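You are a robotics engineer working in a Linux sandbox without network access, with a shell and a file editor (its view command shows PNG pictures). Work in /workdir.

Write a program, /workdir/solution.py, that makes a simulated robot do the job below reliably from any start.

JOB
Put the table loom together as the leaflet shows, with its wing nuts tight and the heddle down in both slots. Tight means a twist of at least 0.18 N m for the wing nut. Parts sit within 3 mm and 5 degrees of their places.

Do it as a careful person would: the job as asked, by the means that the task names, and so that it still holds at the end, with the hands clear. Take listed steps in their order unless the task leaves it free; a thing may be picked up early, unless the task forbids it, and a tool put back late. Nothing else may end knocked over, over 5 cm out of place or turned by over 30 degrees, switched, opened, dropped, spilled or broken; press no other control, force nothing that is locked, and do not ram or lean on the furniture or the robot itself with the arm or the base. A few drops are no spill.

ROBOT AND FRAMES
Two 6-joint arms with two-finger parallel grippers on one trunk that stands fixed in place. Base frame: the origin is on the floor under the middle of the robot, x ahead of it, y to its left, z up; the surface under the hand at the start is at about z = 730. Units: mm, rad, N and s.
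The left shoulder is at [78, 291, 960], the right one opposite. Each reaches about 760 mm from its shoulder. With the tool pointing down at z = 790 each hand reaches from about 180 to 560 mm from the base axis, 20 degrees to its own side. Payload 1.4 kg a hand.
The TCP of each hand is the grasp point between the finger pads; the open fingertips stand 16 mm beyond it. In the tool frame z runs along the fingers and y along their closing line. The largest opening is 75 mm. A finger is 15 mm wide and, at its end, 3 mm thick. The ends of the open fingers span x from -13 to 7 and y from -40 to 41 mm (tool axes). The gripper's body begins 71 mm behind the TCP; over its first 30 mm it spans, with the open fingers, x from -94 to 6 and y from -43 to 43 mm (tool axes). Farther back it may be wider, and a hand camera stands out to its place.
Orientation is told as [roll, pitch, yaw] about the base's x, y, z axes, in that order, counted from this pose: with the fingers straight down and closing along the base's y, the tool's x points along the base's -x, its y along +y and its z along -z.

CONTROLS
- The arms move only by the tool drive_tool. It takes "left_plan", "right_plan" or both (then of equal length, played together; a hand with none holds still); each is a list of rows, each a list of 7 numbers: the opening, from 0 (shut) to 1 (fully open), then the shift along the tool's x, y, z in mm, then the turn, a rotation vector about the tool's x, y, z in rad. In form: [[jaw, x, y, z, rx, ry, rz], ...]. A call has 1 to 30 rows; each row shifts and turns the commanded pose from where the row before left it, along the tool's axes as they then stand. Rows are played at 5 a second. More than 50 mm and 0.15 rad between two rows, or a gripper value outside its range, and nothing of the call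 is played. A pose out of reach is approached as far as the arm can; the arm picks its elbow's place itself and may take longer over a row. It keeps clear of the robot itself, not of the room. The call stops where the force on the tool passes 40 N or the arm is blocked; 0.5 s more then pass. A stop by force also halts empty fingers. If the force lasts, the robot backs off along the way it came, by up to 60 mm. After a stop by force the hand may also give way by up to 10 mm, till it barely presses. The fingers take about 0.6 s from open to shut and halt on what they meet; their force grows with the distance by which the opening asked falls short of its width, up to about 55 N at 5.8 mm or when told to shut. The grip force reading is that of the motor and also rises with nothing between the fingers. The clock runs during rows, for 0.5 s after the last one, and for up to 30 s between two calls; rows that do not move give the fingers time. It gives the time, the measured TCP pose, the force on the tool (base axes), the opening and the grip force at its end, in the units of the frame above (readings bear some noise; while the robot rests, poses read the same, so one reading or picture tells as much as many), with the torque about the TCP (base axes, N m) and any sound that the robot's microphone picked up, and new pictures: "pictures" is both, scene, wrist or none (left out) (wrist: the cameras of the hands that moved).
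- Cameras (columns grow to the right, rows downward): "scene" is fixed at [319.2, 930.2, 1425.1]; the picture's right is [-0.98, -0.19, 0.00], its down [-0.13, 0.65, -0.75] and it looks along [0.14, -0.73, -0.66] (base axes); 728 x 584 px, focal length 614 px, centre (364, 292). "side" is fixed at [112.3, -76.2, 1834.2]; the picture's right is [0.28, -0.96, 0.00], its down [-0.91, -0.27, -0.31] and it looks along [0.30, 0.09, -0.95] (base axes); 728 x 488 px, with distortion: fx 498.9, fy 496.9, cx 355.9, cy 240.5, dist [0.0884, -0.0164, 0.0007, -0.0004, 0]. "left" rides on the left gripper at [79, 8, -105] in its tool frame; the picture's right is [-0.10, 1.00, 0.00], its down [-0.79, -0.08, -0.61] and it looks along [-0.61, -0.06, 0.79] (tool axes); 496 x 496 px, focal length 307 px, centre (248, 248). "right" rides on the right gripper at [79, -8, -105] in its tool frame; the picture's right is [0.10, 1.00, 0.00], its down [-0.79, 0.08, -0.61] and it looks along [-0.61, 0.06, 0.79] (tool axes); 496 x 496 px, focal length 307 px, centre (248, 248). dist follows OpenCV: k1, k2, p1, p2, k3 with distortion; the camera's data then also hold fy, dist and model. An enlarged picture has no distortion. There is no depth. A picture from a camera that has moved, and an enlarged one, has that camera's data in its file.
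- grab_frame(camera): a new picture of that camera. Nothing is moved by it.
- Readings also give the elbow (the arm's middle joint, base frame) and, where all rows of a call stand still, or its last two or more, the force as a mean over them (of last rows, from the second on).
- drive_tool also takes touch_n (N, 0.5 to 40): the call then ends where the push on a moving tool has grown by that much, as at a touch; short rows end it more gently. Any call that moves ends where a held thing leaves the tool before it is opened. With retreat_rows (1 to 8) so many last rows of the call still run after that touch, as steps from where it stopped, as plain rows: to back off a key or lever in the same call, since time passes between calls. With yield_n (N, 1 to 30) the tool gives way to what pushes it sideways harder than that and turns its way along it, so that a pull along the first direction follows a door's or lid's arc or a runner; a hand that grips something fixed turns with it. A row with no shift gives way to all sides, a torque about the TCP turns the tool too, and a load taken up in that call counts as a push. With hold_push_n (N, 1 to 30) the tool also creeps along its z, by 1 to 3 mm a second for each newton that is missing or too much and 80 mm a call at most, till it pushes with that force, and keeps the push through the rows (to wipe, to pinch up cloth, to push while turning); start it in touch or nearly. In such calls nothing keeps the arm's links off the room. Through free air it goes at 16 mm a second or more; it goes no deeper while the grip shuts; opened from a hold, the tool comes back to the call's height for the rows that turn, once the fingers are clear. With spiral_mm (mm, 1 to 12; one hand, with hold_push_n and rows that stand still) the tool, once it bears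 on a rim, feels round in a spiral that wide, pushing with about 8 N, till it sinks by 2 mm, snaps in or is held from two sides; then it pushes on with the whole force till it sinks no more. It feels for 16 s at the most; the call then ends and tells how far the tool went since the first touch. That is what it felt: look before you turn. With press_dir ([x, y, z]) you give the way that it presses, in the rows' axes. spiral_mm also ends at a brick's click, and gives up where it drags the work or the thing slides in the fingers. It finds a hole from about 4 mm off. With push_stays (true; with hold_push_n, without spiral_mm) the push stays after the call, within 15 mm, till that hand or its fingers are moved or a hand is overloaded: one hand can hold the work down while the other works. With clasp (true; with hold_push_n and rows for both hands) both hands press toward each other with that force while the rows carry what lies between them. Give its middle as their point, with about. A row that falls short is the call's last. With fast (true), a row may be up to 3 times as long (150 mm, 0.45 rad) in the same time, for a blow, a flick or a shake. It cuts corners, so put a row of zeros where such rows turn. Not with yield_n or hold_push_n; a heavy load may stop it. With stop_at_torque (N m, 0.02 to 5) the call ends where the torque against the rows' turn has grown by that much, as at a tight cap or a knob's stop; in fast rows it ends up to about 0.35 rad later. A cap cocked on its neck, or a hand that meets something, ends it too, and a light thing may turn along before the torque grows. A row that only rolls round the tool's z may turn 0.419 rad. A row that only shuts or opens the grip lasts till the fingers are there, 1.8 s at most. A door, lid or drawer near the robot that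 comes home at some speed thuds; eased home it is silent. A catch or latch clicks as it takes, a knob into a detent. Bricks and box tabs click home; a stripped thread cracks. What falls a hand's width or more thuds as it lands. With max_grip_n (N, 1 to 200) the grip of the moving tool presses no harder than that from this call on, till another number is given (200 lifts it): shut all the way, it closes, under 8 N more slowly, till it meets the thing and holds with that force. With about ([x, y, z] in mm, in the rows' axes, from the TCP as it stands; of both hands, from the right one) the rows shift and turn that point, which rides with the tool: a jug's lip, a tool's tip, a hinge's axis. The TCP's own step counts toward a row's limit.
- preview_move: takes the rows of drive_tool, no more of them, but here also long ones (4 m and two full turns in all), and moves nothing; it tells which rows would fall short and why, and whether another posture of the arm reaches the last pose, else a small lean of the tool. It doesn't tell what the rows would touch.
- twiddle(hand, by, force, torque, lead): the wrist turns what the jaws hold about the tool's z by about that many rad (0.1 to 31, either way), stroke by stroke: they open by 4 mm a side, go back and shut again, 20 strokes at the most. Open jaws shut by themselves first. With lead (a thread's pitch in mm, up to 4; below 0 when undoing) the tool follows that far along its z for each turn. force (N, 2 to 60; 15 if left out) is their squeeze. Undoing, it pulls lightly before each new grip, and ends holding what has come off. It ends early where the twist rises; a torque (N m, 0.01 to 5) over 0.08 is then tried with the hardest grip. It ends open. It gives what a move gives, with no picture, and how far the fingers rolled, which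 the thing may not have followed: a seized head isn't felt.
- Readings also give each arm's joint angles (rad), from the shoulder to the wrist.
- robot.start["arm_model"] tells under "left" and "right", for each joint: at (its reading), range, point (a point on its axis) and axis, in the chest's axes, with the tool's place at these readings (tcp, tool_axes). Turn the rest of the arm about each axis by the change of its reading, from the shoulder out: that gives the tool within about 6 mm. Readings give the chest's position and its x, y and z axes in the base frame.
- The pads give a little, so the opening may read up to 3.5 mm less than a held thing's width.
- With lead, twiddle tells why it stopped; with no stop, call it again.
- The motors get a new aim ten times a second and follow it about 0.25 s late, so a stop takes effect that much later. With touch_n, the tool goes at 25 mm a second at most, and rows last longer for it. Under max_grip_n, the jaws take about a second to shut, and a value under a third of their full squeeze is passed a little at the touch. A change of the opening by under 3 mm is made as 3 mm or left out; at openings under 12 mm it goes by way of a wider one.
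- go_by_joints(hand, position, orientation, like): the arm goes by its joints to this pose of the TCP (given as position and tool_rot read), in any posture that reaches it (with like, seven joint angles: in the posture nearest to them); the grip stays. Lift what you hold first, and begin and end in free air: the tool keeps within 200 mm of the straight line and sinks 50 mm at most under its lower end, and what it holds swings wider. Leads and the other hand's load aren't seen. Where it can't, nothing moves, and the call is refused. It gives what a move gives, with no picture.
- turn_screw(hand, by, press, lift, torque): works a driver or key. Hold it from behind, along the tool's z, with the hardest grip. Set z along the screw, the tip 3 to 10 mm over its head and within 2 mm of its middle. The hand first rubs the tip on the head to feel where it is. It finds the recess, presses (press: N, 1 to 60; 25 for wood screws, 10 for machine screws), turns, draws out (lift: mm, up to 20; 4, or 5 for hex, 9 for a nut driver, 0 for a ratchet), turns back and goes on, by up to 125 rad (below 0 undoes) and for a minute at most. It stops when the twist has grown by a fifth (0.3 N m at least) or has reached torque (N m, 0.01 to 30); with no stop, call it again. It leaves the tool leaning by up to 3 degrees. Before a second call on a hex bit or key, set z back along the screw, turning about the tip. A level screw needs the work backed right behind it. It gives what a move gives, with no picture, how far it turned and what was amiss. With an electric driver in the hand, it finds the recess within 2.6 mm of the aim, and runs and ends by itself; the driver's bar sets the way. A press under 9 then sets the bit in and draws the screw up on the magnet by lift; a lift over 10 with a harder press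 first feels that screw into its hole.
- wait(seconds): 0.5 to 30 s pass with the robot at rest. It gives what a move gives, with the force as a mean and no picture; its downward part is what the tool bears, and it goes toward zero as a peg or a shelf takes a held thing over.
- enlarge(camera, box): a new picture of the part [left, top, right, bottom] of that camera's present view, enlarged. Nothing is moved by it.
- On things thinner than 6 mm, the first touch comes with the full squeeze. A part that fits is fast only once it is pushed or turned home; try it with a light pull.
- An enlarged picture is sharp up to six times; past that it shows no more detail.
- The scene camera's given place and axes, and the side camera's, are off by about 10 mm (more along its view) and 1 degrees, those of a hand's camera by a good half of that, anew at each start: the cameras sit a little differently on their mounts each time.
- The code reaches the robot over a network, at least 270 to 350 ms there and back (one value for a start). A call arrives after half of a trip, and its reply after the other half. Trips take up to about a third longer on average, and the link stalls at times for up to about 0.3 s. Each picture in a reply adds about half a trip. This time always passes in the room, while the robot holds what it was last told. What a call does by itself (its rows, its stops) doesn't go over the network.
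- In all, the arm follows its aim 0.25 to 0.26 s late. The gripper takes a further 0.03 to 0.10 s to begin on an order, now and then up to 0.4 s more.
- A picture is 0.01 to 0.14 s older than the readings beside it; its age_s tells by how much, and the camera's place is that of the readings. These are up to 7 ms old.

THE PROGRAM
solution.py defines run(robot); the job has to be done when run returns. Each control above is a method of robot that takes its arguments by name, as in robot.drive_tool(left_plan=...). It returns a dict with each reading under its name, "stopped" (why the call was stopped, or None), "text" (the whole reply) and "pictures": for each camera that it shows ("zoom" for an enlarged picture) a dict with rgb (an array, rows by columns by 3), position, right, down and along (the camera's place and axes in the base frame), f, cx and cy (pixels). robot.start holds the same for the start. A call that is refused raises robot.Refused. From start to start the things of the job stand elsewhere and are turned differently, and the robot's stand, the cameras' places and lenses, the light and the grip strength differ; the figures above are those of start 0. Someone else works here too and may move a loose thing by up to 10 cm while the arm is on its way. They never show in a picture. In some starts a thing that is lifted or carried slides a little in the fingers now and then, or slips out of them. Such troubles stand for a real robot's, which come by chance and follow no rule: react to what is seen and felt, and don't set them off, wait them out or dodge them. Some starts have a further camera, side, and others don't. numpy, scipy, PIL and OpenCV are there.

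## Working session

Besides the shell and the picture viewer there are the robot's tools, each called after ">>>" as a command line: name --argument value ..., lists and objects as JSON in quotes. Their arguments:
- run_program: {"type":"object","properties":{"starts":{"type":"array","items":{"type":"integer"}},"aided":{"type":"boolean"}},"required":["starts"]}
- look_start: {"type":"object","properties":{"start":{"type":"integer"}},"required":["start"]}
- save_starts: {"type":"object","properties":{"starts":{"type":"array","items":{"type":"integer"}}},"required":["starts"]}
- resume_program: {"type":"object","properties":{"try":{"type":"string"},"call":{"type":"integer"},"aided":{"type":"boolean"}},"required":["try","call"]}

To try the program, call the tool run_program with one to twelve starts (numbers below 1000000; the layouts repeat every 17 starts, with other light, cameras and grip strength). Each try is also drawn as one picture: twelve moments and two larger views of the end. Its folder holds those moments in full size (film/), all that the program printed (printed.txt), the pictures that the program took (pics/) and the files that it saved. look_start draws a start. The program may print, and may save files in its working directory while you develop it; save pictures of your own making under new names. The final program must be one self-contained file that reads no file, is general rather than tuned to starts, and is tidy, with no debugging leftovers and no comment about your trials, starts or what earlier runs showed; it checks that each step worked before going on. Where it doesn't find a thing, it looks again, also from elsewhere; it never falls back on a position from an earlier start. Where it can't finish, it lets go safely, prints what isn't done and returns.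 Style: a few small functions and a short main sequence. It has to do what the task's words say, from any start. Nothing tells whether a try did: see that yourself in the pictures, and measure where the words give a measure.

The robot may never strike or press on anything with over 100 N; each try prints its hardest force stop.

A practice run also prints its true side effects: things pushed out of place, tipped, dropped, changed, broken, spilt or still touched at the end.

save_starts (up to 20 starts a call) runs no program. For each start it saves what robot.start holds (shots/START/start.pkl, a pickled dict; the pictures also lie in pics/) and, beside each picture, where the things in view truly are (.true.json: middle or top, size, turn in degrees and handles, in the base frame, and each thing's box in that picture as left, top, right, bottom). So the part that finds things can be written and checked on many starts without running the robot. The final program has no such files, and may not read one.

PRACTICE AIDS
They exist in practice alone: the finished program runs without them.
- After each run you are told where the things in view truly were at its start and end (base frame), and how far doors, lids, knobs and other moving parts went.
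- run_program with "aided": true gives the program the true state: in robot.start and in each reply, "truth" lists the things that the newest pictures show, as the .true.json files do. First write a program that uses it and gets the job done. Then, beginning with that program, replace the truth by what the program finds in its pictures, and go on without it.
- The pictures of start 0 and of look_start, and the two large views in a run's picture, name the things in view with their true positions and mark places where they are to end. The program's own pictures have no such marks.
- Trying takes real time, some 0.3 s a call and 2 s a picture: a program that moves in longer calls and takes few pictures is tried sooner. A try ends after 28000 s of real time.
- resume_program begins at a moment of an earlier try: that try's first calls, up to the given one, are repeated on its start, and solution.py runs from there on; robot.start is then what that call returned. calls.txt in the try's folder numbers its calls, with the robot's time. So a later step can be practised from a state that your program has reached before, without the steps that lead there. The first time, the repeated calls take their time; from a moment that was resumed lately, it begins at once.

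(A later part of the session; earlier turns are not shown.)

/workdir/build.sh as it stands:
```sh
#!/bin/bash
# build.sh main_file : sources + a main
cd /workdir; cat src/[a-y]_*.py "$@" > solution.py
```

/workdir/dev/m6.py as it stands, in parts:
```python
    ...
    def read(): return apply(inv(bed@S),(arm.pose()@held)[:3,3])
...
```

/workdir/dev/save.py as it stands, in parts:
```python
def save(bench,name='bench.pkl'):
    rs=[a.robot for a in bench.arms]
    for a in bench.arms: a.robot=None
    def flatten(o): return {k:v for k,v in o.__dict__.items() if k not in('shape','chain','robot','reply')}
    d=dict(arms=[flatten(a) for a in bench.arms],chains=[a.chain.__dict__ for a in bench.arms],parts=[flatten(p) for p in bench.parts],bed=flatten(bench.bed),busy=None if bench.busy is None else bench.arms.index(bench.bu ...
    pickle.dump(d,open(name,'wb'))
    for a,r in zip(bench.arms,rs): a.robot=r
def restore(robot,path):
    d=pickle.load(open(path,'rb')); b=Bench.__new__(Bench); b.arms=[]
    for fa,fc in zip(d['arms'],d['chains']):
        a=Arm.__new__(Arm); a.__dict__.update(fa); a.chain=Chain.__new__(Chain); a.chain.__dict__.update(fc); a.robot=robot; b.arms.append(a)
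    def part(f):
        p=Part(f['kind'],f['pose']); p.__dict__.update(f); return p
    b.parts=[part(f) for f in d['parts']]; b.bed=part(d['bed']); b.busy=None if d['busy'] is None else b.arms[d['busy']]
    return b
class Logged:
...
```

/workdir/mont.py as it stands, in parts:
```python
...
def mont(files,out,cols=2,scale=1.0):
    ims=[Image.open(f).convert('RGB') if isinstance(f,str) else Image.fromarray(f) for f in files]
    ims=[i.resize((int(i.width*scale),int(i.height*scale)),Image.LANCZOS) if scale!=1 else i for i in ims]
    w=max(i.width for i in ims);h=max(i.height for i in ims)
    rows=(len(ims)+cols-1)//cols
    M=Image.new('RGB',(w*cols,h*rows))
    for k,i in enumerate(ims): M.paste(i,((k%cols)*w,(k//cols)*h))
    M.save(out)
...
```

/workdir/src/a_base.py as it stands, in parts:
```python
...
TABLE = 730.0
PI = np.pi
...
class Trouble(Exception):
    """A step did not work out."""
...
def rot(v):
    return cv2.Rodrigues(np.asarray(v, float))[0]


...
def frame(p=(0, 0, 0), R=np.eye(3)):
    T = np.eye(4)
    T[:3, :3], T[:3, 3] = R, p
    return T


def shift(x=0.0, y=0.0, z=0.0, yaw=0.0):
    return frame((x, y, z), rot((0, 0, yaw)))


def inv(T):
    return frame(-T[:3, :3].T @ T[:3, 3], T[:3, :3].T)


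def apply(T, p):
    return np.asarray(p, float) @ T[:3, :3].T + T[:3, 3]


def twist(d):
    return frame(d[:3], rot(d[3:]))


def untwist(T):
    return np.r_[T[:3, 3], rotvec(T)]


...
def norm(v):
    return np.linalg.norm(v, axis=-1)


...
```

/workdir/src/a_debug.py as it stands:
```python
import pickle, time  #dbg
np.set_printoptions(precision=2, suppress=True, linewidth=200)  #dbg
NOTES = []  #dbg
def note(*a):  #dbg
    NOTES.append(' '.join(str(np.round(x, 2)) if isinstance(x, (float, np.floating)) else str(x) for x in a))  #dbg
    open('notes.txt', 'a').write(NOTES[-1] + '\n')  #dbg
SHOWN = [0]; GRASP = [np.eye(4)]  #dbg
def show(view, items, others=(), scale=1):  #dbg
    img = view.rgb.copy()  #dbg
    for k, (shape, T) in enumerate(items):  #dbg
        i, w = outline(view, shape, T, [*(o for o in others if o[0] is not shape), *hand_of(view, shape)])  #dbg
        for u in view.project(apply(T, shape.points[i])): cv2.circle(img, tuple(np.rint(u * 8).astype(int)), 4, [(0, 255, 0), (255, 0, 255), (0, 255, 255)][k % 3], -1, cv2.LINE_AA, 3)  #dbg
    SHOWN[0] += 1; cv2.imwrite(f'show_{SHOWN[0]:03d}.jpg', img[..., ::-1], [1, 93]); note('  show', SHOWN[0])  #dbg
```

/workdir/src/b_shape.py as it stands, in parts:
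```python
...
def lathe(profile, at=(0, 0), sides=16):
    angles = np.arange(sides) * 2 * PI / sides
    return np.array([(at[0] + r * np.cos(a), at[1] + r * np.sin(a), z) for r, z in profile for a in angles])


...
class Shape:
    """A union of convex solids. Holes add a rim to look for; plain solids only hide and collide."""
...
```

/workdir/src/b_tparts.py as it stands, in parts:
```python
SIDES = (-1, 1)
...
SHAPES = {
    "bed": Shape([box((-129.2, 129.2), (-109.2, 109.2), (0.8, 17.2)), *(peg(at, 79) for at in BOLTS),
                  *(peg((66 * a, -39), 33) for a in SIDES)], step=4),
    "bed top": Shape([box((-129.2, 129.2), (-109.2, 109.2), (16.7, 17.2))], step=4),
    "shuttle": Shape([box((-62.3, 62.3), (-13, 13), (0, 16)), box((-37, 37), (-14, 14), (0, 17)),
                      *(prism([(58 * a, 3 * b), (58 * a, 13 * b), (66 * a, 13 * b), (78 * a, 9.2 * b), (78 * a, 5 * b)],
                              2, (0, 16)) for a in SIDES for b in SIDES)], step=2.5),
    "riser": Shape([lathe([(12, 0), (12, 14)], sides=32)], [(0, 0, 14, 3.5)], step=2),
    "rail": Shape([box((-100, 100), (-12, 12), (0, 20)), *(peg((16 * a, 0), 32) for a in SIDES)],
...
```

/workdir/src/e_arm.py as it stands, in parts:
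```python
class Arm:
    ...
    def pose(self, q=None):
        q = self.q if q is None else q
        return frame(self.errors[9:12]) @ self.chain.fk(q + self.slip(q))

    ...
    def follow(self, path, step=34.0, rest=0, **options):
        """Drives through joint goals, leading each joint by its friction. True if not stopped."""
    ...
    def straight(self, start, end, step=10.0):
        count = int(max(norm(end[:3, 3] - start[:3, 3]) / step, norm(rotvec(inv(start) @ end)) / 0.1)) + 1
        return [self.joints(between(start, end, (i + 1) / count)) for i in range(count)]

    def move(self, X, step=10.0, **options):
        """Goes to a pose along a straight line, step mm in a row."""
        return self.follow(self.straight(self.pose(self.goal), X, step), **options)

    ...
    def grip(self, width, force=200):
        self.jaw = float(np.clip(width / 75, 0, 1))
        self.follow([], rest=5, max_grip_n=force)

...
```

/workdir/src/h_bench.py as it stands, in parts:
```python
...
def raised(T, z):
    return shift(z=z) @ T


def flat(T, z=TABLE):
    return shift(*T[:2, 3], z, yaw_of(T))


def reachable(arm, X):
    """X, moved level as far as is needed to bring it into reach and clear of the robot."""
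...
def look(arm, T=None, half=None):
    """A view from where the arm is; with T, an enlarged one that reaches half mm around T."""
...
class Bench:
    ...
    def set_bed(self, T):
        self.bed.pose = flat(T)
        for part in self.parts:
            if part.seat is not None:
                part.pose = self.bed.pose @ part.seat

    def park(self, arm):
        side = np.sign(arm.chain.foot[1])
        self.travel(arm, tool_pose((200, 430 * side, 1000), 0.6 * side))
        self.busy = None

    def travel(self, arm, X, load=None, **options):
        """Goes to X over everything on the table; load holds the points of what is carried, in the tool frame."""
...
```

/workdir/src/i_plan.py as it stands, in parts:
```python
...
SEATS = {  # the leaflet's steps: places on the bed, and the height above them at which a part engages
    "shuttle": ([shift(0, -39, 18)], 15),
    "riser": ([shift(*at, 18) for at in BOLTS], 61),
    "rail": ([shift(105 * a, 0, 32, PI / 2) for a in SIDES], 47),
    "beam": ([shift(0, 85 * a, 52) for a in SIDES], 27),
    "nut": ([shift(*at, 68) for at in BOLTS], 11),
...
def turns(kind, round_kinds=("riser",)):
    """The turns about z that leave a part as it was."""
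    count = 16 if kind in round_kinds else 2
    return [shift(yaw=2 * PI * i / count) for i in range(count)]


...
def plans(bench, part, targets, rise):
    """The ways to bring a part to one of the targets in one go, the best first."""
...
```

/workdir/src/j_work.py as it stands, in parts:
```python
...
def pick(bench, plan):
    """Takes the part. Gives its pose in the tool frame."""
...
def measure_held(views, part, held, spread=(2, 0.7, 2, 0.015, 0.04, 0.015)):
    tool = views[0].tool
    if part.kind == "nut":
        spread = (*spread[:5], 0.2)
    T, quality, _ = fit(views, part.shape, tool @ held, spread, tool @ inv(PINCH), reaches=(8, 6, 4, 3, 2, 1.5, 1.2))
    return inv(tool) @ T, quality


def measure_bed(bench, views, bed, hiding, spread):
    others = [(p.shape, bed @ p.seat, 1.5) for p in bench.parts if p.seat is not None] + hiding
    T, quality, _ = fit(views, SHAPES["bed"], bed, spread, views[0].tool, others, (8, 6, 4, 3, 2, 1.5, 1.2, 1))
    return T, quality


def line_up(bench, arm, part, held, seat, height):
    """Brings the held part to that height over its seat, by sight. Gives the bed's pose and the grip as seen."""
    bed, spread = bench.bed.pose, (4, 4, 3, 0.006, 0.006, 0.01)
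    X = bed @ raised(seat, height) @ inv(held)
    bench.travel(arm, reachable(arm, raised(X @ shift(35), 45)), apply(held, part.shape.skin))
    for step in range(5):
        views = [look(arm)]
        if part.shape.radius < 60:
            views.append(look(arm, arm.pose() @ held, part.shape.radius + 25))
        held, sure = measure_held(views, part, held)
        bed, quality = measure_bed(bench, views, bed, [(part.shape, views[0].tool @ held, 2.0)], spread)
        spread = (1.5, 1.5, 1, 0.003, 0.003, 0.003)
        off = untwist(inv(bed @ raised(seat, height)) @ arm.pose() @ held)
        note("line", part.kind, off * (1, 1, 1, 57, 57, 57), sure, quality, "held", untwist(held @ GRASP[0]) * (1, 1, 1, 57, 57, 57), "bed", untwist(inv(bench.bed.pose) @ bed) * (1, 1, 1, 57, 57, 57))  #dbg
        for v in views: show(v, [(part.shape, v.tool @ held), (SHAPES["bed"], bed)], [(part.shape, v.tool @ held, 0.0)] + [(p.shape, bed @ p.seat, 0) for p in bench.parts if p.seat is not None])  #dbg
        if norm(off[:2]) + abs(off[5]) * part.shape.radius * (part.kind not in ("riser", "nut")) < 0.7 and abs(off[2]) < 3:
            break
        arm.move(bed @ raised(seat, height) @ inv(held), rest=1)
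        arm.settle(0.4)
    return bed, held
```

View /workdir/start0/pics/000_side.png

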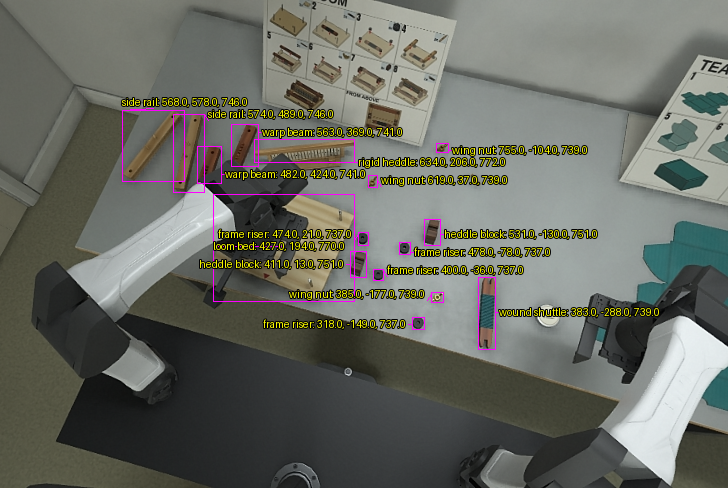

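```bash
cd /workdir; python - <<'E'
s=open('src/b_tparts.py').read()
s=s.replace('''Shape([lathe([(12, 0), (12, 14)], sides=32)], [(0, 0, 14, 3.5)], step=2)''','''Shape([lathe([(11.5, 0), (12, 0.5), (12, 13.5), (11.5, 14)], sides=32)], [(0, 0, 13.8, 3.7)], step=2)''')
open('src/b_tparts.py','w').write(s)
s=open('src/j_work.py').read()
i=s.index('def line_up')
s=s[:i]+'''def measure(bench, arm, part, held, bed, doubt=1.0):
    """The part's pose in the hand and the bed's pose, both as the hand camera sees them now."""
    views = [look(arm)]
    if part.shape.radius < 60:
        views.append(look(arm, arm.pose() @ held, part.shape.radius + 25))
    held, sure = measure_held(views, part, held)
    spread = doubt * np.array([1.5, 1.5, 1.2, 0.004, 0.004, 0.004])
    bed, quality = measure_bed(bench, views, bed, [(part.shape, views[0].tool @ held, 2.0)], spread)
    note("   seen", sure, quality, "held", untwist(held @ GRASP[0]) * DEG, "bed", untwist(inv(bench.bed.pose) @ bed) * DEG)  #dbg
    for v in views: show(v, [(part.shape, v.tool @ held), (SHAPES["bed"], bed)], [(part.shape, v.tool @ held, 0.0)] + [(p.shape, bed @ p.seat, 0) for p in bench.parts if p.seat is not None])  #dbg
    return held, bed


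def stroke(arm, X, depth):
    """Comes down on X, always the same way so that the joints' friction acts alike, and goes on by depth."""
    outward = (X[:3, 3] - arm.chain.foot) * (1, 1, 0)
    aside = rot((0, 0, 2.4)) @ outward * 11 / norm(outward)
    start, near = frame(aside + (0, 0, 17)) @ X @ shift(yaw=0.03), raised(X, 6)
    here = arm.pose(arm.goal)
    clear = raised(here, max(0, X[2, 3] + 12 - here[2, 3]))
    path = arm.straight(here, clear, 6) + arm.straight(clear, start, 8) + arm.straight(start, near, 4)
    return arm.follow(path + arm.straight(near, raised(X, -depth), 3), rest=1)


def engage(bench, arm, part, held, seat):
    """Lines the held part up by sight and lowers it until its holes have taken the bolts or pins."""
    gate = raised(seat, SEATS[part.kind][1])
    X = bench.bed.pose @ gate @ inv(held)
    bench.travel(arm, reachable(arm, raised(X @ shift(35), 50)), apply(held, part.shape.skin))
    held, bed = measure(bench, arm, part, held, bench.bed.pose, 2.5)
    aim, ends = raised(bed @ gate, 3), np.outer(SIDES, (part.shape.skin[:, 0].max() - 12, 0, 0))
    for attempt in range(-2, 14):
        stroke(arm, aim @ inv(held), -4 if attempt < 0 else 10)
        used, (held, bed) = held, measure(bench, arm, part, held, bed)
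        off = untwist(inv(bed @ gate) @ arm.pose() @ used)
        note("stroke", part.kind, attempt, off * DEG, apply(inv(bed @ gate) @ arm.pose() @ held, ends)[:, 2], "F", arm.reply[arm.side + "_force"])  #dbg
        if attempt < 0:
            aim = aim @ twist((0, 0, 4, 0, 0, 0) - off)
        elif apply(inv(bed @ gate) @ arm.pose() @ held, ends)[:, 2].max() < -4:
            return held, bed, aim
        else:
            x, y, turn = 0.7 * attempt ** 0.5 * np.cos(attempt * np.array([2.4, 2.4, 1.0]) - (0, PI / 2, 0))
            aim = aim @ shift(x - off[0], y - off[1], 0, turn / 250 - off[5])
    raise Trouble(f"the {part.kind} does not go on")
'''
open('src/j_work.py','w').write(s)
s=open('src/a_debug.py').read()
s=s.replace("SHOWN = [0];","DEG = np.array([1, 1, 1, 57.3, 57.3, 57.3]); SHOWN = [0];")
open('src/a_debug.py','w').write(s)
E
cat > dev/m3.py <<'E'
def put(bench,kind,seat):
    rise=SEATS[kind][1]+12
    ps=[next(plans(bench,p,[bench.bed.pose@seat@t for t in turns(kind,('riser','nut'))],rise),None) for p in bench.parts if p.kind==kind and p.seat is None]
    ps=[p for p in ps if p]
    if not ps: note('no plan',kind); return
    plan=min(ps,key=lambda p:p.cost); arm,part=plan.arm,plan.part; GRASP[0]=plan.grasp.pose
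    seat=inv(bench.bed.pose)@plan.target
    note('PLAN',kind,arm.side,part.pose[:2,3],plan.grasp.cost,plan.cost,'call',arm.robot.n)
    held=pick(bench,plan)
    held,bed,aim=engage(bench,arm,part,held,seat)
    def say(t): note(t,untwist(inv(bed@seat)@arm.pose()@held)*DEG,'F',arm.reply[arm.side+'_force'],arm.gap,arm.reply['stopped'])
    arm.move(raised(aim,-SEATS[kind][1]-3)@inv(held),step=4,rest=2); say('down')
    v=look(arm); show(v,[(part.shape,bed@seat)])
    arm.grip(plan.grasp.opening); arm.move(reachable(arm,raised(arm.pose(arm.goal),50)),rest=1)
    part.seat=seat; bench.set_bed(bed)
    v=look(arm); show(v,[(part.shape,bed@seat),(SHAPES['bed'],bed)],[(part.shape,bed@seat,0)])
    save(bench,f'bench{arm.robot.n}.pkl')
def run(robot):
    bench=restore(Logged(robot),'/workdir/runs/011_startSS/bench.pkl')
    for p in bench.parts: p.pose=flat(p.pose,TABLE+8*(p.kind=='heddle'))
    for kind in ('shuttle','riser','rail','beam'):
        for seat in SEATS[kind][0]: put(bench,kind,seat)
    bench.park(bench.busy); save(bench)
E
sed 's/startSS/start0/' dev/m3.py > tmp/m.py; ./build.sh dev/save.py tmp/m.py; python -c "import solution"; cat runs/011_start0/notes.txt | tail -20
```

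```text
found beam [564. 370.] 0.72
found beam [483. 426.] 0.7
found rail [576. 490.] 0.6
found rail [570. 579.] 0.59
spare rail [621. 208.] 0.32
found shuttle [ 385. -293.] 0.6
found block [411.  14.] 0.5
found block [ 533. -132.] 0.37
found riser [400. -35.] 0.57
found riser [476.  23.] 0.57
found riser [477. -77.] 0.42
found riser [ 318. -148.] 0.41
found nut [ 691. -203.] 0.34
found nut [623.  35.] 0.3
found nut [ 385. -176.] 0.29
found nut [ 754. -106.] 0.26
found heddle [634. 208.] 0.57
spare heddle [247. 466.] 0.32
spare heddle [516. 564.] 0.3
spare heddle [ 244. -425.] 0.27
```

>>> resume_program --try "011_start0" --call 53 --aided true

```text
start 0: the program ran to its end; ended at 895 s after 381 calls; force stops 0; side effects: none; picture: runs/021_start0/film.png
truly, at the start (base frame, mm): loom bed middle [427.0, 194.0, 770.0], turned -96.0 degrees; frame riser middle [474.0, 21.0, 737.0], turned 82.0 degrees; frame riser middle [318.0, -149.0, 737.0], turned 143.0 degrees; frame riser middle [478.0, -78.0, 737.0], turned -104.0 degrees; frame riser middle [400.0, -36.0, 737.0], turned -21.0 degrees; side rail middle [574.0, 489.0, 746.0], turned -81.0 degrees; side rail middle [568.0, 578.0, 746.0], turned -103.0 degrees; warp beam middle [563.0, 369.0, 741.0], turned -1.0 degrees; warp beam middle [482.0, 424.0, 741.0], turned 4.0 degrees; heddle block middle [411.0, 13.0, 751.0], turned 89.0 degrees; heddle block middle [531.0, -130.0, 751.0], turned -89.0 degrees; rigid heddle middle [634.0, 206.0, 772.0], turned -67.0 degrees; wound shuttle middle [383.0, -288.0, 739.0], turned -173.0 degrees; wing nut middle [619.0, 37.0, 739.0], turned 157.0 degrees; wing nut middle [755.0, -104.0, 739.0], turned 136.0 degrees; wing nut middle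 [385.0, -177.0, 739.0], turned -39.0 degrees
truly, at the end (base frame, mm): loom bed middle [427.0, 194.0, 770.0], turned -96.0 degrees; frame riser middle [500.0, 81.0, 757.0], turned 69.0 degrees; frame riser middle [522.0, 289.0, 757.0], turned 25.0 degrees; frame riser middle [332.0, 99.0, 757.0], turned 93.0 degrees; frame riser middle [353.0, 308.0, 757.0], turned 119.0 degrees; side rail middle [438.0, 298.0, 780.0], turned -96.0 degrees; side rail middle [415.0, 90.0, 780.0], turned -96.0 degrees; warp beam middle [512.0, 185.0, 793.0], turned -96.0 degrees; warp beam middle [342.0, 203.0, 793.0], turned -96.0 degrees; heddle block middle [408.0, 13.0, 751.0], turned 88.0 degrees; heddle block middle [531.0, -130.0, 751.0], turned -89.0 degrees; rigid heddle middle [634.0, 206.0, 772.0], turned -67.0 degrees; wound shuttle middle [387.0, 198.0, 759.0], turned -96.0 degrees; wing nut middle [619.0, 37.0, 739.0], turned 157.0 degrees; wing nut middle [755.0, -104.0, 739.0], turned 136.0 degrees; wing nut middle [385.0, -177.0, 739.0], turned -39.0 degrees
```

```bash
cd /workdir; grep -v "show\|inspect\|at grasp" runs/021_start0/notes.txt | cut -c1-170; ls runs/021_start0/*.pkl
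```

```text
PLAN shuttle right [ 385.37 -292.89] 0.9 -0.57 call 0
gripped 27.6 [-5.05  0.96 -0.37]
   seen 0.51 0.64 held [-0.46 -0.07  0.31 -0.4   1.43 -0.59] bed [-2.42 -3.62 -0.39 -0.32  0.28  0.11]
   seen 0.49 0.62 held [-0.44 -0.09  0.19 -0.46  1.47 -0.56] bed [-0.82 -1.5  -0.34 -0.23  0.3  -0.16]
stroke shuttle -2 [ 3.58  8.56 -0.63  1.06 -0.49  0.94] [-1.09 -0.05] F [-2.1, -2.0, 2.7]
   seen 0.53 0.63 held [-0.34 -0.08 -0.05 -0.51  1.56 -0.51] bed [-0.67 -1.26 -0.46 -0.21  0.25 -0.24]
stroke shuttle -1 [ 2.73 -0.51  4.27 -0.2  -0.5   0.02] [3.89 4.85] F [-1.3, -0.3, 0.9]
   seen 0.51 0.65 held [-0.34 -0.06  0.15 -0.54  1.5  -0.53] bed [-0.73 -1.53 -0.78 -0.23  0.23 -0.27]
stroke shuttle 0 [ 0.91 -0.68 -2.58 -0.04 -0.42  0.1 ] [-3.25 -2.16] F [-0.9, 0.4, 2.2]
   seen 0.48 0.64 held [-0.26 -0.1  -0.3  -0.41  1.7  -0.47] bed [-0.73 -1.81 -0.65 -0.24  0.2  -0.25]
stroke shuttle 1 [ 0.47 -2.13 -0.96 -0.51 -0.51 -0.03] [-1.11 -0.38] F [-2.3, -1.2, 2.7]
   seen 0.52 0.65 held [-0.06 -0.02 -0.23 -0.47  1.69 -0.46] bed [-0.83 -2.06 -0.39 -0.25  0.2  -0.2 ]
stroke shuttle 2 [ 0.25 -0.09 -4.3  -0.5  -0.52  0.01] [-5.08 -3.86] F [-0.8, 1.1, 0.6]
   seen 0.49 0.64 held [-0.2  -0.02 -0.23 -0.52  1.82 -0.38] bed [-0.71 -1.66 -0.14 -0.25  0.2  -0.21]
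stroke shuttle 3 [ 0.2   0.07 -4.18 -0.38 -0.49 -0.29] [-4.58 -3.74] F [-1.2, -0.1, 2.0]
   seen 0.49 0.65 held [-0.24 -0.05 -0.29 -0.58  1.92 -0.27] bed [-0.72 -1.68 -0.18 -0.25  0.21 -0.23]
stroke shuttle 4 [ 0.54  0.61 -5.03 -0.67 -0.5  -0.13] [-5.47 -4.54] F [0.3, 1.1, 2.3]
down [ 0.59  0.96  0.44 -0.73 -0.32 -0.14] F [-0.7, -0.5, 2.5] 27.4 None
PLAN riser left [400.1  -34.87] 0.0 -1.5 call 38
gripped 22.8 [-1.2   2.05 -1.58]
   seen 0.63 0.56 held [ 0.43 -0.88  0.93 -0.04 -0.56 -0.01] bed [-1.71 -0.45  0.58  0.26  0.66  0.67]
   seen 0.67 0.56 held [ 0.5  -0.95  0.97 -0.1  -0.57 -0.01] bed [-0.08  0.08  0.28  0.2   0.62  0.61]
stroke riser -2 [ 5.68  1.    1.    0.24 -0.62  0.06] [0.96 0.96] F [-0.1, 0.8, 1.2]
   seen 0.65 0.54 held [ 0.53 -0.98  1.11 -0.21 -0.59 -0.01] bed [0.26 0.46 0.44 0.13 0.53 0.56]
stroke riser -1 [-0.08  1.8   3.14  0.2   0.13 -0.  ] [3. 3.] F [-4.3, 0.3, 0.3]
   seen 0.68 0.55 held [ 0.4  -0.99  1.   -0.28 -0.62 -0.01] bed [-0.23  0.44  0.07  0.03  0.52  0.61]
stroke riser 0 [-1.33 -1.4  -2.66 -0.59  0.34 -0.19] [-2.56 -2.56] F [1.0, -0.1, 5.7]
   seen 0.68 0.54 held [ 0.37 -0.96  1.   -0.23 -0.57 -0.01] bed [ 0.31  0.57  0.18 -0.    0.48  0.57]
stroke riser 1 [ 0.3   0.37 -2.73 -0.46  0.46 -0.11] [-2.74 -2.74] F [0.7, 0.4, 6.2]
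   seen 0.67 0.54 held [ 0.38 -0.97  0.98 -0.23 -0.56 -0.01] bed [ 0.33  0.28 -0.16 -0.06  0.5   0.56]
stroke riser 2 [-0.32  0.71 -2.84 -0.36  0.5   0.09] [-2.82 -2.82] F [0.2, 1.3, 6.5]
   seen 0.69 0.54 held [ 0.48 -0.96  0.98 -0.19 -0.6  -0.01] bed [ 0.17  0.34  0.03 -0.08  0.48  0.56]
stroke riser 3 [-0.3  -0.59 -2.76 -0.35  0.47  0.08] [-2.76 -2.76] F [0.9, 1.1, 5.9]
   seen 0.68 0.55 held [ 0.37 -0.97  1.01 -0.21 -0.6  -0.01] bed [ 0.41  0.15  0.23 -0.08  0.42  0.54]
stroke riser 4 [ 1.42  1.02 -2.64 -0.33  0.45 -0.18] [-2.67 -2.67] F [-0.2, 1.4, 5.7]
   seen 0.68 0.56 held [ 0.37 -1.05  1.02 -0.2  -0.64 -0.01] bed [ 0.31  0.34 -0.05 -0.11  0.44  0.55]
stroke riser 5 [-1.52 -0.19 -2.68 -0.36  0.69 -0.4 ] [-2.68 -2.68] F [0.5, 1.0, 6.9]
   seen 0.67 0.55 held [ 0.36 -0.95  1.02 -0.16 -0.61 -0.01] bed [ 0.2   0.27  0.09 -0.12  0.41  0.52]
stroke riser 6 [ 1.41 -0.59 -2.74 -0.39  0.7   0.22] [-2.74 -2.74] F [1.0, 0.2, 6.1]
   seen 0.67 0.56 held [ 0.35 -1.03  1.03 -0.12 -0.65 -0.01] bed [ 0.49  0.22  0.02 -0.15  0.45  0.55]
stroke riser 7 [-0.62  1.44 -2.85 -0.29  0.7   0.32] [-2.86 -2.86] F [0.3, 0.5, 6.6]
   seen 0.68 0.56 held [ 0.37 -0.95  1.   -0.15 -0.62 -0.01] bed [ 0.36  0.48  0.06 -0.17  0.46  0.53]
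stroke riser 8 [-0.67 -1.31 -2.95 -0.37  0.87  0.3 ] [-2.93 -2.93] F [-0.1, 0.0, 5.5]
   seen 0.67 0.55 held [ 0.39 -0.94  0.98 -0.14 -0.61 -0.01] bed [ 0.07  0.48  0.26 -0.16  0.41  0.56]
stroke riser 9 [ 1.72  0.74 -2.73 -0.31  0.61 -0.06] [-2.71 -2.71] F [1.4, 1.1, 5.1]
   seen 0.69 0.55 held [ 0.37 -0.96  1.   -0.21 -0.62 -0.01] bed [ 0.47  0.34  0.13 -0.16  0.43  0.54]
stroke riser 10 [-1.29  0.29 -2.78 -0.45  0.95 -0.4 ] [-2.8 -2.8] F [1.0, 1.1, 5.1]
   seen 0.68 0.54 held [ 0.38 -0.96  0.98 -0.23 -0.61 -0.01] bed [ 0.3   0.23  0.15 -0.16  0.44  0.52]
stroke riser 11 [ 0.8  -1.13 -2.83 -0.39  0.87 -0.4 ] [-2.81 -2.81] F [1.0, -0.1, 4.9]
   seen 0.67 0.55 held [ 0.36 -0.96  1.03 -0.21 -0.66 -0.01] bed [ 0.38 -0.03  0.06 -0.16  0.43  0.53]
stroke riser 12 [ 1.01  1.61 -2.77 -0.39  0.79  0.11] [-2.82 -2.82] F [0.9, 0.5, 5.2]
   seen 0.68 0.56 held [ 0.47 -0.98  1.02 -0.2  -0.67 -0.01] bed [ 0.08  0.3   0.13 -0.17  0.45  0.59]
stroke riser 13 [-2.67 -1.21 -5.99 -0.34  0.89  0.45] [-5.98 -5.98] F [0.2, 1.2, 2.0]
down [-3.76 -0.87  1.17 -0.36  1.21  0.55] F [1.3, 0.5, 1.3] 22.8 None
PLAN riser left [ 318.19 -147.71] 0.0 -1.25 call 115
gripped 22.5 [-2.02  1.23 -3.8 ]
   seen 0.63 0.67 held [ 2.18 -0.98  0.88  0.03  0.55 -0.05] bed [-0.58  2.88  1.69  0.12  0.25 -0.23]
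   seen 0.64 0.62 held [ 2.25 -0.91  0.83  0.01  0.36 -0.05] bed [ 1.52  2.97  2.09  0.14  0.32 -0.43]
stroke riser -2 [-1.2  -9.08 -2.02 -1.28 -0.81 -0.2 ] [-1.97 -1.97] F [-2.3, 0.8, 2.0]
   seen 0.66 0.61 held [ 2.27 -0.96  0.91 -0.12  0.33 -0.05] bed [ 1.21  2.7   2.36  0.21  0.4  -0.48]
stroke riser -1 [-0.63  1.74  0.58  0.11  0.11  0.33] [0.5 0.5] F [-1.8, 0.3, 1.7]
   seen 0.67 0.6 held [ 2.27 -0.98  0.84 -0.19  0.32 -0.05] bed [ 1.39  2.68  2.63  0.19  0.39 -0.43]
stroke riser 0 [ 0.41  0.02 -9.07  0.14 -0.2  -0.15] [-9. -9.] F [-1.9, -0.1, 1.7]
down [ 1.45 -0.03 -0.88  0.47  0.04 -0.07] F [0.1, -0.3, 3.0] 22.5 None
PLAN riser right [476.75 -76.53] 0.0 -1.42 call 153
gripped 21.9 [0.09 0.44 1.54]
   seen 0.66 0.46 held [-2.19  0.1  -0.53 -0.09  0.96 -0.  ] bed [-0.06 -1.53 -1.85 -0.16 -0.58 -0.72]
   seen 0.63 0.36 held [-2.22  0.09 -0.39 -0.03  0.88 -0.  ] bed [ 0.1  -1.18 -1.08 -0.19 -0.64 -0.41]
stroke riser -2 [-0.66 -1.05  7.99  0.19  0.25 -0.62] [7.86 7.86] F [-0.5, 0.3, 0.7]
   seen 0.63 0.5 held [-2.21  0.13 -0.48 -0.09  0.87 -0.01] bed [-1.54 -3.23 -0.54 -0.35 -0.59  0.31]
stroke riser -1 [-0.56  0.19  3.07 -0.    0.09 -0.71] [3.16 3.16] F [-1.8, -1.1, 0.9]
   seen 0.6 0.55 held [-2.22 -0.01 -0.37 -0.16  0.8   0.  ] bed [-1.74 -3.8  -0.01 -0.35 -0.44  0.41]
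stroke riser 0 [-0.05  0.36 -9.54  0.29 -0.16 -0.23] [-9.65 -9.65] F [-1.6, 0.6, 0.7]
down [-0.39 -0.28 -0.27  0.    0.04 -0.11] F [-0.2, 0.0, 3.1] 21.9 None
PLAN riser left [475.87  22.59] 0.0 -1.09 call 190
gripped 22.3 [-1.42  2.89 -2.01]
   seen 0.64 0.36 held [ 2.47 -0.9   0.79 -0.06 -0.47 -0.05] bed [ 2.2   2.06  3.52  0.12 -0.01 -0.26]
   seen 0.68 0.51 held [ 2.53 -0.94  0.85 -0.15 -0.57 -0.05] bed [ 2.76  3.88  4.54  0.55 -0.16 -0.26]
stroke riser -2 [-2.33 -2.37 -2.12 -0.4   1.34 -0.39] [-2.17 -2.17] F [-1.4, 1.3, 0.4]
   seen 0.67 0.54 held [ 2.57 -0.97  0.71 -0.24 -0.5  -0.05] bed [ 2.64  4.04  4.25  0.73 -0.23 -0.21]
stroke riser -1 [ 0.27 -0.68  3.51 -0.    0.22 -0.11] [3.65 3.65] F [0.1, -0.9, 1.4]
   seen 0.67 0.56 held [ 2.5  -1.03  0.73 -0.24 -0.47 -0.06] bed [ 2.69  3.77  4.69  0.7  -0.22 -0.19]
stroke riser 0 [ 0.59 -0.88 -9.4  -0.1   0.03 -0.24] [-9.43 -9.43] F [0.6, 0.4, 0.7]
down [ 0.25  0.58 40.6   2.11 -0.83 -0.13] F [1.0, -2.9, 18.1] 22.3 None
PLAN rail left [576.09 489.96] 0.75 -0.62 call 229
gripped 23.2 [-1.86 -0.64 -2.97]
   seen 0.48 0.73 held [ 2.05 -0.65  1.43 -0.57 -0.76  0.05] bed [-1.49  0.75 -0.72  0.07  0.17 -0.17]
   seen 0.48 0.77 held [ 1.95 -0.93  2.49 -0.69 -1.28 -0.08] bed [-0.97  1.02 -0.54  0.08  0.21 -0.16]
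stroke rail -2 [ 0.85 -0.37  1.4   0.08  0.85 -0.22] [1.04 0.02] F [-0.5, 0.8, 0.5]
   seen 0.49 0.72 held [ 1.99 -0.92  2.63 -0.87 -1.18 -0.05] bed [-1.71  1.31 -0.58  0.05  0.27 -0.21]
stroke rail -1 [-0.67 -1.    2.21 -0.2   0.32 -0.1 ] [2.68 1.41] F [-1.0, 0.8, 0.9]
   seen 0.46 0.77 held [ 1.96 -1.06  2.67 -0.58 -1.2  -0.  ] bed [-1.26  1.   -0.72  0.04  0.32 -0.15]
stroke rail 0 [ 1.57  0.4  -4.78  0.13 -0.3  -0.03] [-5.29 -4.33] F [0.2, 0.4, 5.2]
down [ 2.01 -0.55  0.12 -0.36 -0.39  0.01] F [-1.5, 0.2, 3.1] 23.2 None
PLAN rail left [570.17 578.9 ] 1.12 -0.35 call 262
gripped 23.2 [-1.2  -2.63 -2.61]
   seen 0.5 0.68 held [ 1.17 -0.78  1.4  -0.57  0.22  0.11] bed [ 2.34 -1.21  1.49 -0.07 -0.22  0.13]
   seen 0.47 0.72 held [ 2.84 -0.87  0.1  -0.59  0.11  0.17] bed [ 2.75 -1.02  1.51 -0.08 -0.27  0.15]
stroke rail -2 [ 5.06  2.32 -1.72 -1.2  -1.13 -0.13] [-3.38 -0.25] F [-2.5, 2.6, 1.6]
   seen 0.59 0.74 held [ 3.95 -0.83 -0.94 -0.57  0.12  0.13] bed [ 2.71 -0.89  1.46 -0.08 -0.21  0.16]
stroke rail -1 [ 1.7  -0.68  1.52 -0.21 -0.59  0.01] [0.61 2.46] F [1.7, 0.3, 0.7]
   seen 0.58 0.7 held [ 4.01 -0.85 -0.95 -0.5   0.14  0.1 ] bed [ 2.6  -0.77  1.4  -0.08 -0.27  0.2 ]
stroke rail 0 [-2.27  1.39 -4.41  0.25  0.59 -0.15] [-3.58 -5.33] F [-0.3, 0.8, 4.3]
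   seen 0.61 0.73 held [ 4.02 -0.82 -0.99 -0.55  0.15  0.12] bed [ 2.57 -0.72  1.19 -0.08 -0.28  0.25]
stroke rail 1 [ 0.95  0.13 -3.92  0.22  0.48  0.04] [-3.16 -4.64] F [0.4, -0.1, 3.7]
   seen 0.6 0.7 held [ 4.04 -0.83 -1.02 -0.58  0.13  0.16] bed [ 3.09 -0.66  1.14 -0.08 -0.29  0.28]
stroke rail 2 [-1.57  0.55 -5.19  0.17  0.84  0.06] [-3.86 -6.49] F [-0.5, 1.8, 1.7]
   seen 0.58 0.71 held [ 3.95 -0.87 -0.91 -0.49  0.28  0.1 ] bed [ 2.48 -0.57  1.1  -0.09 -0.27  0.28]
stroke rail 3 [ 0.08  0.91 -4.29  0.68  0.76 -0.22] [-3.44 -5.33] F [-0.3, 0.3, 2.9]
   seen 0.57 0.73 held [ 3.94 -0.85 -0.95 -0.52  0.27  0.13] bed [ 2.5  -0.5   1.07 -0.09 -0.28  0.29]
stroke rail 4 [ 1.57  0.63 -3.98  0.29  0.43 -0.45] [-3.28 -4.62] F [-0.8, -0.2, 4.9]
   seen 0.55 0.72 held [ 3.71 -0.84 -1.17 -0.57 -0.05  0.14] bed [ 2.34 -0.34  1.47 -0.05 -0.29  0.29]
stroke rail 5 [-0.55 -0.83 -8.17  0.34  0.16  0.06] [-6.94 -8.41] F [0.9, 0.4, 1.6]
down [-1.11 -0.32 -0.46  0.51  0.6   0.1 ] F [0.1, -0.3, 1.3] 23.2 None
PLAN beam left [483.47 426.04] 0.0 -1.44 call 304
gripped 25.3 [-1.25 -2.28 -1.31]
   seen 0.67 0.65 held [ 0.99 -0.89  1.72 -0.21  0.65  0.36] bed [-2.6  -2.19  0.95  0.07  0.11 -0.38]
   seen 0.65 0.5 held [ 0.92 -0.96  1.69 -0.21  1.36  0.45] bed [-1.83 -1.9   1.12  0.08  0.08 -0.38]
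stroke beam -2 [ 3.29  1.05  5.09 -0.6  -0.02 -0.25] [5.98 3.36] F [-0.6, 1.2, 1.1]
   seen 0.61 0.49 held [ 0.92 -1.01  1.93 -0.23  1.43  0.46] bed [-1.65 -1.73  0.81  0.05  0.09 -0.36]
stroke beam -1 [-1.7  -0.8   3.19 -0.    0.3   0.08] [3.6  2.22] F [-0.7, 1.2, 1.7]
   seen 0.64 0.5 held [ 0.78 -0.98  1.46 -0.22  1.99  0.28] bed [-2.46 -1.49  0.48  0.03  0.1  -0.29]
stroke beam 0 [ 1.76  1.62 -3.48  0.19  0.11 -0.09] [-2.11 -4.61] F [-0.1, -0.7, 4.6]
   seen 0.61 0.49 held [ 0.75 -0.99  1.41 -0.33  2.02  0.25] bed [-1.83 -1.32  0.97  0.09  0.06 -0.33]
stroke beam 1 [-0.27 -0.05 -9.12 -0.08 -0.25  0.03] [-9.5  -8.68] F [0.6, 1.4, 1.0]
down [ 0.32 -0.46 -1.86  0.14 -0.09  0.07] F [0.2, 1.0, 2.0] 25.3 None
PLAN beam left [564.46 370.17] 0.22 -1.21 call 340
gripped 25.3 [-1.6  -1.63 -1.88]
   seen 0.61 0.51 held [ 0.96 -1.    1.69 -0.31  0.47 -0.13] bed [ 1.12 -0.49  1.42 -0.48  0.14 -0.44]
   seen 0.67 0.48 held [ 1.12 -1.09  2.04 -0.41  0.81  0.01] bed [ 0.94  0.46  1.17 -0.36  0.14 -0.45]
stroke beam -2 [-1.3   3.96  1.4   1.18  0.11 -0.36] [0.36 1.24] F [-2.8, 0.8, 1.5]
   seen 0.7 0.5 held [ 1.13 -1.17  2.42 -0.45  0.98  0.08] bed [ 0.89  0.57  1.14 -0.29  0.11 -0.46]
stroke beam -1 [ 0.47 -1.56  3.35 -0.47 -0.03 -0.02] [2.48 3.23] F [-0.3, 0.5, 0.1]
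   seen 0.7 0.5 held [ 1.41 -1.1   2.08 -0.61  0.6   0.07] bed [ 0.72  0.83  0.81 -0.2   0.08 -0.39]
stroke beam 0 [-1.51 -0.92 -2.01 -0.   -0.21  0.06] [-1.14 -1.79] F [2.9, -0.4, 4.7]
   seen 0.68 0.53 held [ 1.6  -1.07  1.93 -0.68  0.68  0.05] bed [ 0.78  0.89  0.83 -0.15  0.01 -0.37]
stroke beam 1 [ 0.96 -0.29 -1.8   0.26 -0.19 -0.23] [-2.25 -1.24] F [1.8, -1.0, 5.8]
   seen 0.67 0.53 held [ 1.46 -1.06  1.88 -0.82  0.36  0.04] bed [ 1.2   0.64  1.03 -0.12 -0.05 -0.33]
stroke beam 2 [-1.    0.76 -2.38  0.18 -0.01  0.1 ] [-1.52 -2.67] F [1.1, 0.2, 1.9]
   seen 0.61 0.56 held [ 1.49 -0.96  1.48 -0.75  0.29 -0.02] bed [ 0.42  1.04  1.45 -0.1  -0.13 -0.26]
stroke beam 3 [-0.48  0.46 -9.79  0.77 -0.33  0.23] [-9.84 -8.87] F [-0.5, -0.3, 0.8]
down [-0.91  0.92 -0.48  0.82 -0.28  0.37] F [1.4, -0.2, 2.8] 25.3 None
runs/021_start0/bench.pkl
runs/021_start0/bench115.pkl
runs/021_start0/bench153.pkl
runs/021_start0/bench190.pkl
runs/021_start0/bench229.pkl
runs/021_start0/bench262.pkl
runs/021_start0/bench304.pkl
runs/021_start0/bench340.pkl
runs/021_start0/bench379.pkl
runs/021_start0/bench38.pkl
```

```bash
cd /workdir; grep -n "show\|stroke riser\|down\|PLAN" runs/021_start0/notes.txt | sed -n 30,62p | cut -c1-100 | tr '\n' ';'; cat mont.py
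```

```text
58:  show 24;59:stroke riser 1 [ 0.3   0.37 -2.73 -0.46  0.46 -0.11] [-2.74 -2.74] F [0.7, 0.4, 6.2];61:  show 25;62:  show 26;63:stroke riser 2 [-0.32  0.71 -2.84 -0.36  0.5   0.09] [-2.82 -2.82] F [0.2, 1.3, 6.5];65:  show 27;66:  show 28;67:stroke riser 3 [-0.3  -0.59 -2.76 -0.35  0.47  0.08] [-2.76 -2.76] F [0.9, 1.1, 5.9];69:  show 29;70:  show 30;71:stroke riser 4 [ 1.42  1.02 -2.64 -0.33  0.45 -0.18] [-2.67 -2.67] F [-0.2, 1.4, 5.7];73:  show 31;74:  show 32;75:stroke riser 5 [-1.52 -0.19 -2.68 -0.36  0.69 -0.4 ] [-2.68 -2.68] F [0.5, 1.0, 6.9];77:  show 33;78:  show 34;79:stroke riser 6 [ 1.41 -0.59 -2.74 -0.39  0.7   0.22] [-2.74 -2.74] F [1.0, 0.2, 6.1];81:  show 35;82:  show 36;83:stroke riser 7 [-0.62  1.44 -2.85 -0.29  0.7   0.32] [-2.86 -2.86] F [0.3, 0.5, 6.6];85:  show 37;86:  show 38;87:stroke riser 8 [-0.67 -1.31 -2.95 -0.37  0.87  0.3 ] [-2.93 -2.93] F [-0.1, 0.0, 5.5];89:  show 39;90:  show 40;91:stroke riser 9 [ 1.72  0.74 -2.73 -0.31  0.61 -0.06] [-2.71 -2.71] F [1.4, 1.1, 5.1];93:  show 41;94:  show 42;95:stroke riser 10 [-1.29  0.29 -2.78 -0.45  0.95 -0.4 ] [-2.8 -2.8] F [1.0, 1.1, 5.1];97:  show 43;98:  show 44;99:stroke riser 11 [ 0.8  -1.13 -2.83 -0.39  0.87 -0.4 ] [-2.81 -2.81] F [1.0, -0.1, 4.9];101:  show 45;import sys
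from PIL import Image
def mont(files,out,cols=2,scale=1.0):
    ims=[Image.open(f).convert('RGB') if isinstance(f,str) else Image.fromarray(f) for f in files]
    ims=[i.resize((int(i.width*scale),int(i.height*scale)),Image.LANCZOS) if scale!=1 else i for i in ims]
    w=max(i.width for i in ims);h=max(i.height for i in ims)
    rows=(len(ims)+cols-1)//cols
    M=Image.new('RGB',(w*cols,h*rows))
    for k,i in enumerate(ims): M.paste(i,((k%cols)*w,(k//cols)*h))
    M.save(out)
if __name__=='__main__':
    mont(sys.argv[4:],sys.argv[1],int(sys.argv[2]),float(sys.argv[3]))
```

```bash
cd /workdir/runs/021_start0; python ../../mont.py ../../tmp/a.png 2 1.0 show_025.jpg show_026.jpg; python -c "
from PIL import Image; print(Image.open('show_025.jpg').size, Image.open('show_026.jpg').size)"; ls pics | head -50 | tr '\n' ' '
```

```text
(496, 496) (496, 496)
075_right.json 075_right.png 076_zoom.json 076_zoom.png 081_right.json 081_right.png 082_zoom.json 082_zoom.png 095_right.json 095_right.png 097_right.json 097_right.png 100_right.json 100_right.png 102_right.json 102_right.png 104_right.json 104_right.png 107_right.json 107_right.png 109_right.json 109_right.png 111_right.json 111_right.png 114_right.json 114_right.png 117_right.json 117_right.png 124_left.json 124_left.png 125_zoom.json 125_zoom.png 130_left.json 130_left.png 131_zoom.json 131_zoom.png 144_left.json 144_left.png 145_zoom.json 145_zoom.png 147_left.json 147_left.png 148_zoom.json 148_zoom.png 150_left.json 150_left.png 151_zoom.json 151_zoom.png 153_left.json 153_left.png 
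```

View /workdir/tmp/a.png

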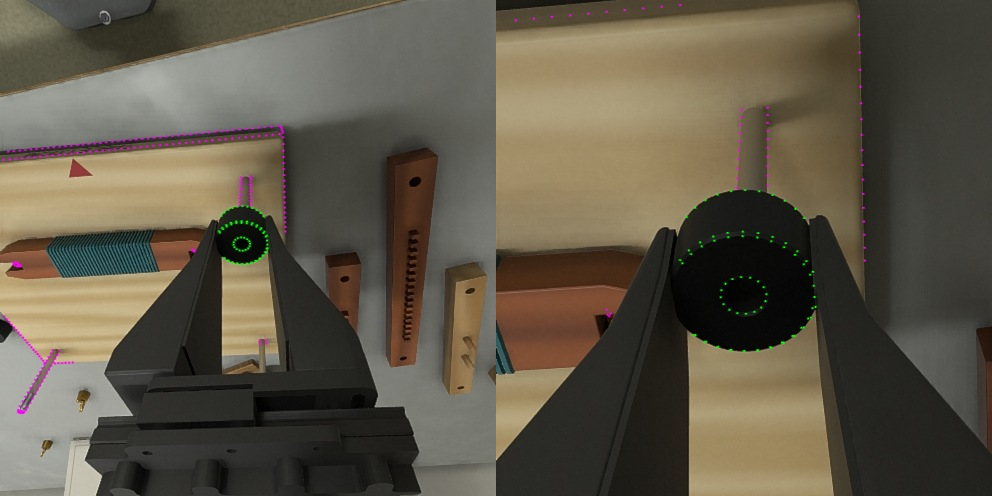

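```bash
cd /workdir/runs/021_start0; grep -n -A3 -B4 "40.6" notes.txt | cut -c1-120; n=$(grep -A1 "40.6 " notes.txt | tail -1 | awk '{print $2}'); python ../../mont.py ../../tmp/a.png 3 0.9 $(printf "show_%03d.jpg " $((n-2)) $n $((n+1))); grep -n "^#22[3-6]" -A14 replies.txt | cut -c1-150 | grep -v "right_\|chest\|elbow"
```

```text
179-   seen 0.67 0.56 held [ 2.5  -1.03  0.73 -0.24 -0.47 -0.06] bed [ 2.69  3.77  4.69  0.7  -0.22 -0.19]
180-  show 83
181-  show 84
182-stroke riser 0 [ 0.59 -0.88 -9.4  -0.1   0.03 -0.24] [-9.43 -9.43] F [0.6, 0.4, 0.7]
183:down [ 0.25  0.58 40.6   2.11 -0.83 -0.13] F [1.0, -2.9, 18.1] 22.3 None
184-  show 85
185-  show 86
186-PLAN rail left [576.09 489.96] 0.75 -0.62 call 229
2767:#225 drive_tool [('left_plan', 16)]
2768-clock: 597.1
2769-left_position: [497.0, 82.6, 809.6]
2770-left_tool_rot: [0.021, 0.042, -1.988]
2771-left_force: [1.0, -2.9, 18.1]
2772-left_mean force: [1.16, -2.76, 17.57]
2773-left_wrist_torque: [0.01, 0.18, -0.07]
2774-left_finger_gap: 22.3
2775-left_gripper_force: 54.8
2776-left_joint angles: [0.565, 1.002, 0.0, 1.026, 1.1, 1.614, -1.422]
```

View /workdir/tmp/a.png

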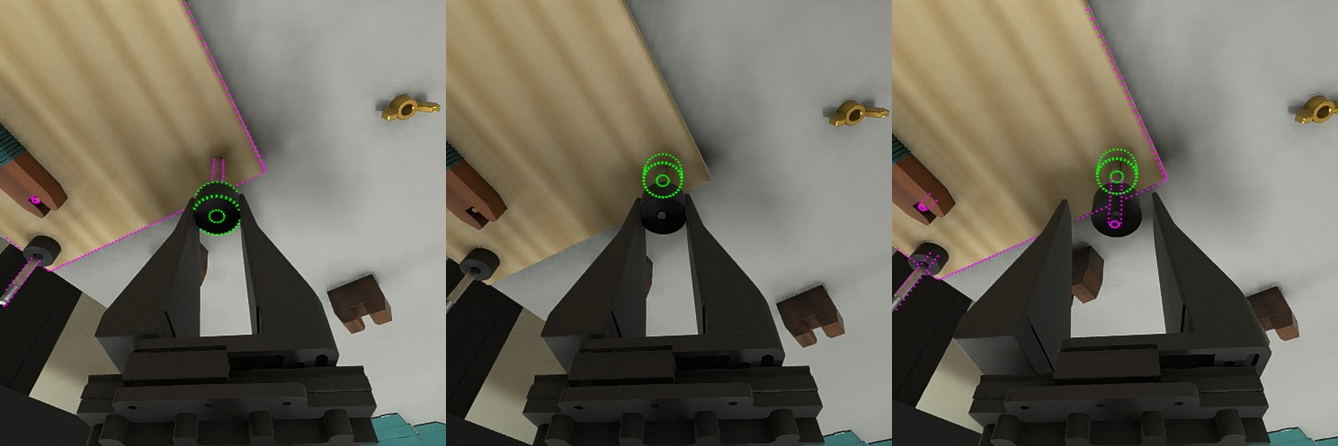

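```bash
cd /workdir/runs/021_start0; ls pics | grep png | awk -F_ '$1>272 && $1<335' | tr '\n' ' '; python - <<'E'
from PIL import Image
import glob
fs=['pics/279_left.png','pics/282_left.png']
import os
fs=[f for f in sorted(glob.glob('pics/*_left.png')) if 274<int(os.path.basename(f)[:3])<330]
print(fs)
E
```

```text
274_right.png 275_zoom.png 277_right.png 278_zoom.png 280_right.png 284_right.png 289_left.png 290_zoom.png 298_left.png 299_zoom.png 309_left.png 310_zoom.png 312_left.png 313_zoom.png 316_left.png 317_zoom.png 319_left.png 320_zoom.png 322_left.png 325_left.png 328_left.png 329_zoom.png ['pics/289_left.png', 'pics/298_left.png', 'pics/309_left.png', 'pics/312_left.png', 'pics/316_left.png', 'pics/319_left.png', 'pics/322_left.png', 'pics/325_left.png', 'pics/328_left.png']
```

```bash
cd /workdir/runs/021_start0; ls film; python - <<'E'
from PIL import Image
import glob,os,sys
sys.path.insert(0,'/workdir')
from mont import mont
fs=[f for f in sorted(glob.glob('pics/*_left.png')) if 318<int(os.path.basename(f)[:3])<375]
print(fs)
ims=[]
import numpy as np
for f in ['pics/322_left.png','pics/325_left.png']:
    ims.append(np.array(Image.open(f).convert('RGB').crop((190,150,310,290)).resize((480,560),Image.LANCZOS)).astype(float).__pow__(0.7).__mul__(5.2).clip(0,255).astype('uint8'))
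mont(ims+[fs[5]],'/workdir/tmp/a.png',3)
E
```

```text
00_0s.png
01_27s.png
02_66s.png
03_91s.png
04_127s.png
05_214s.png
06_271s.png
07_383s.png
08_473s.png
09_586s.png
10_808s.png
11_895s.png
['pics/319_left.png', 'pics/322_left.png', 'pics/325_left.png', 'pics/328_left.png', 'pics/337_left.png', 'pics/348_left.png', 'pics/350_left.png', 'pics/352_left.png', 'pics/355_left.png', 'pics/357_left.png', 'pics/360_left.png', 'pics/362_left.png', 'pics/369_left.png']
```

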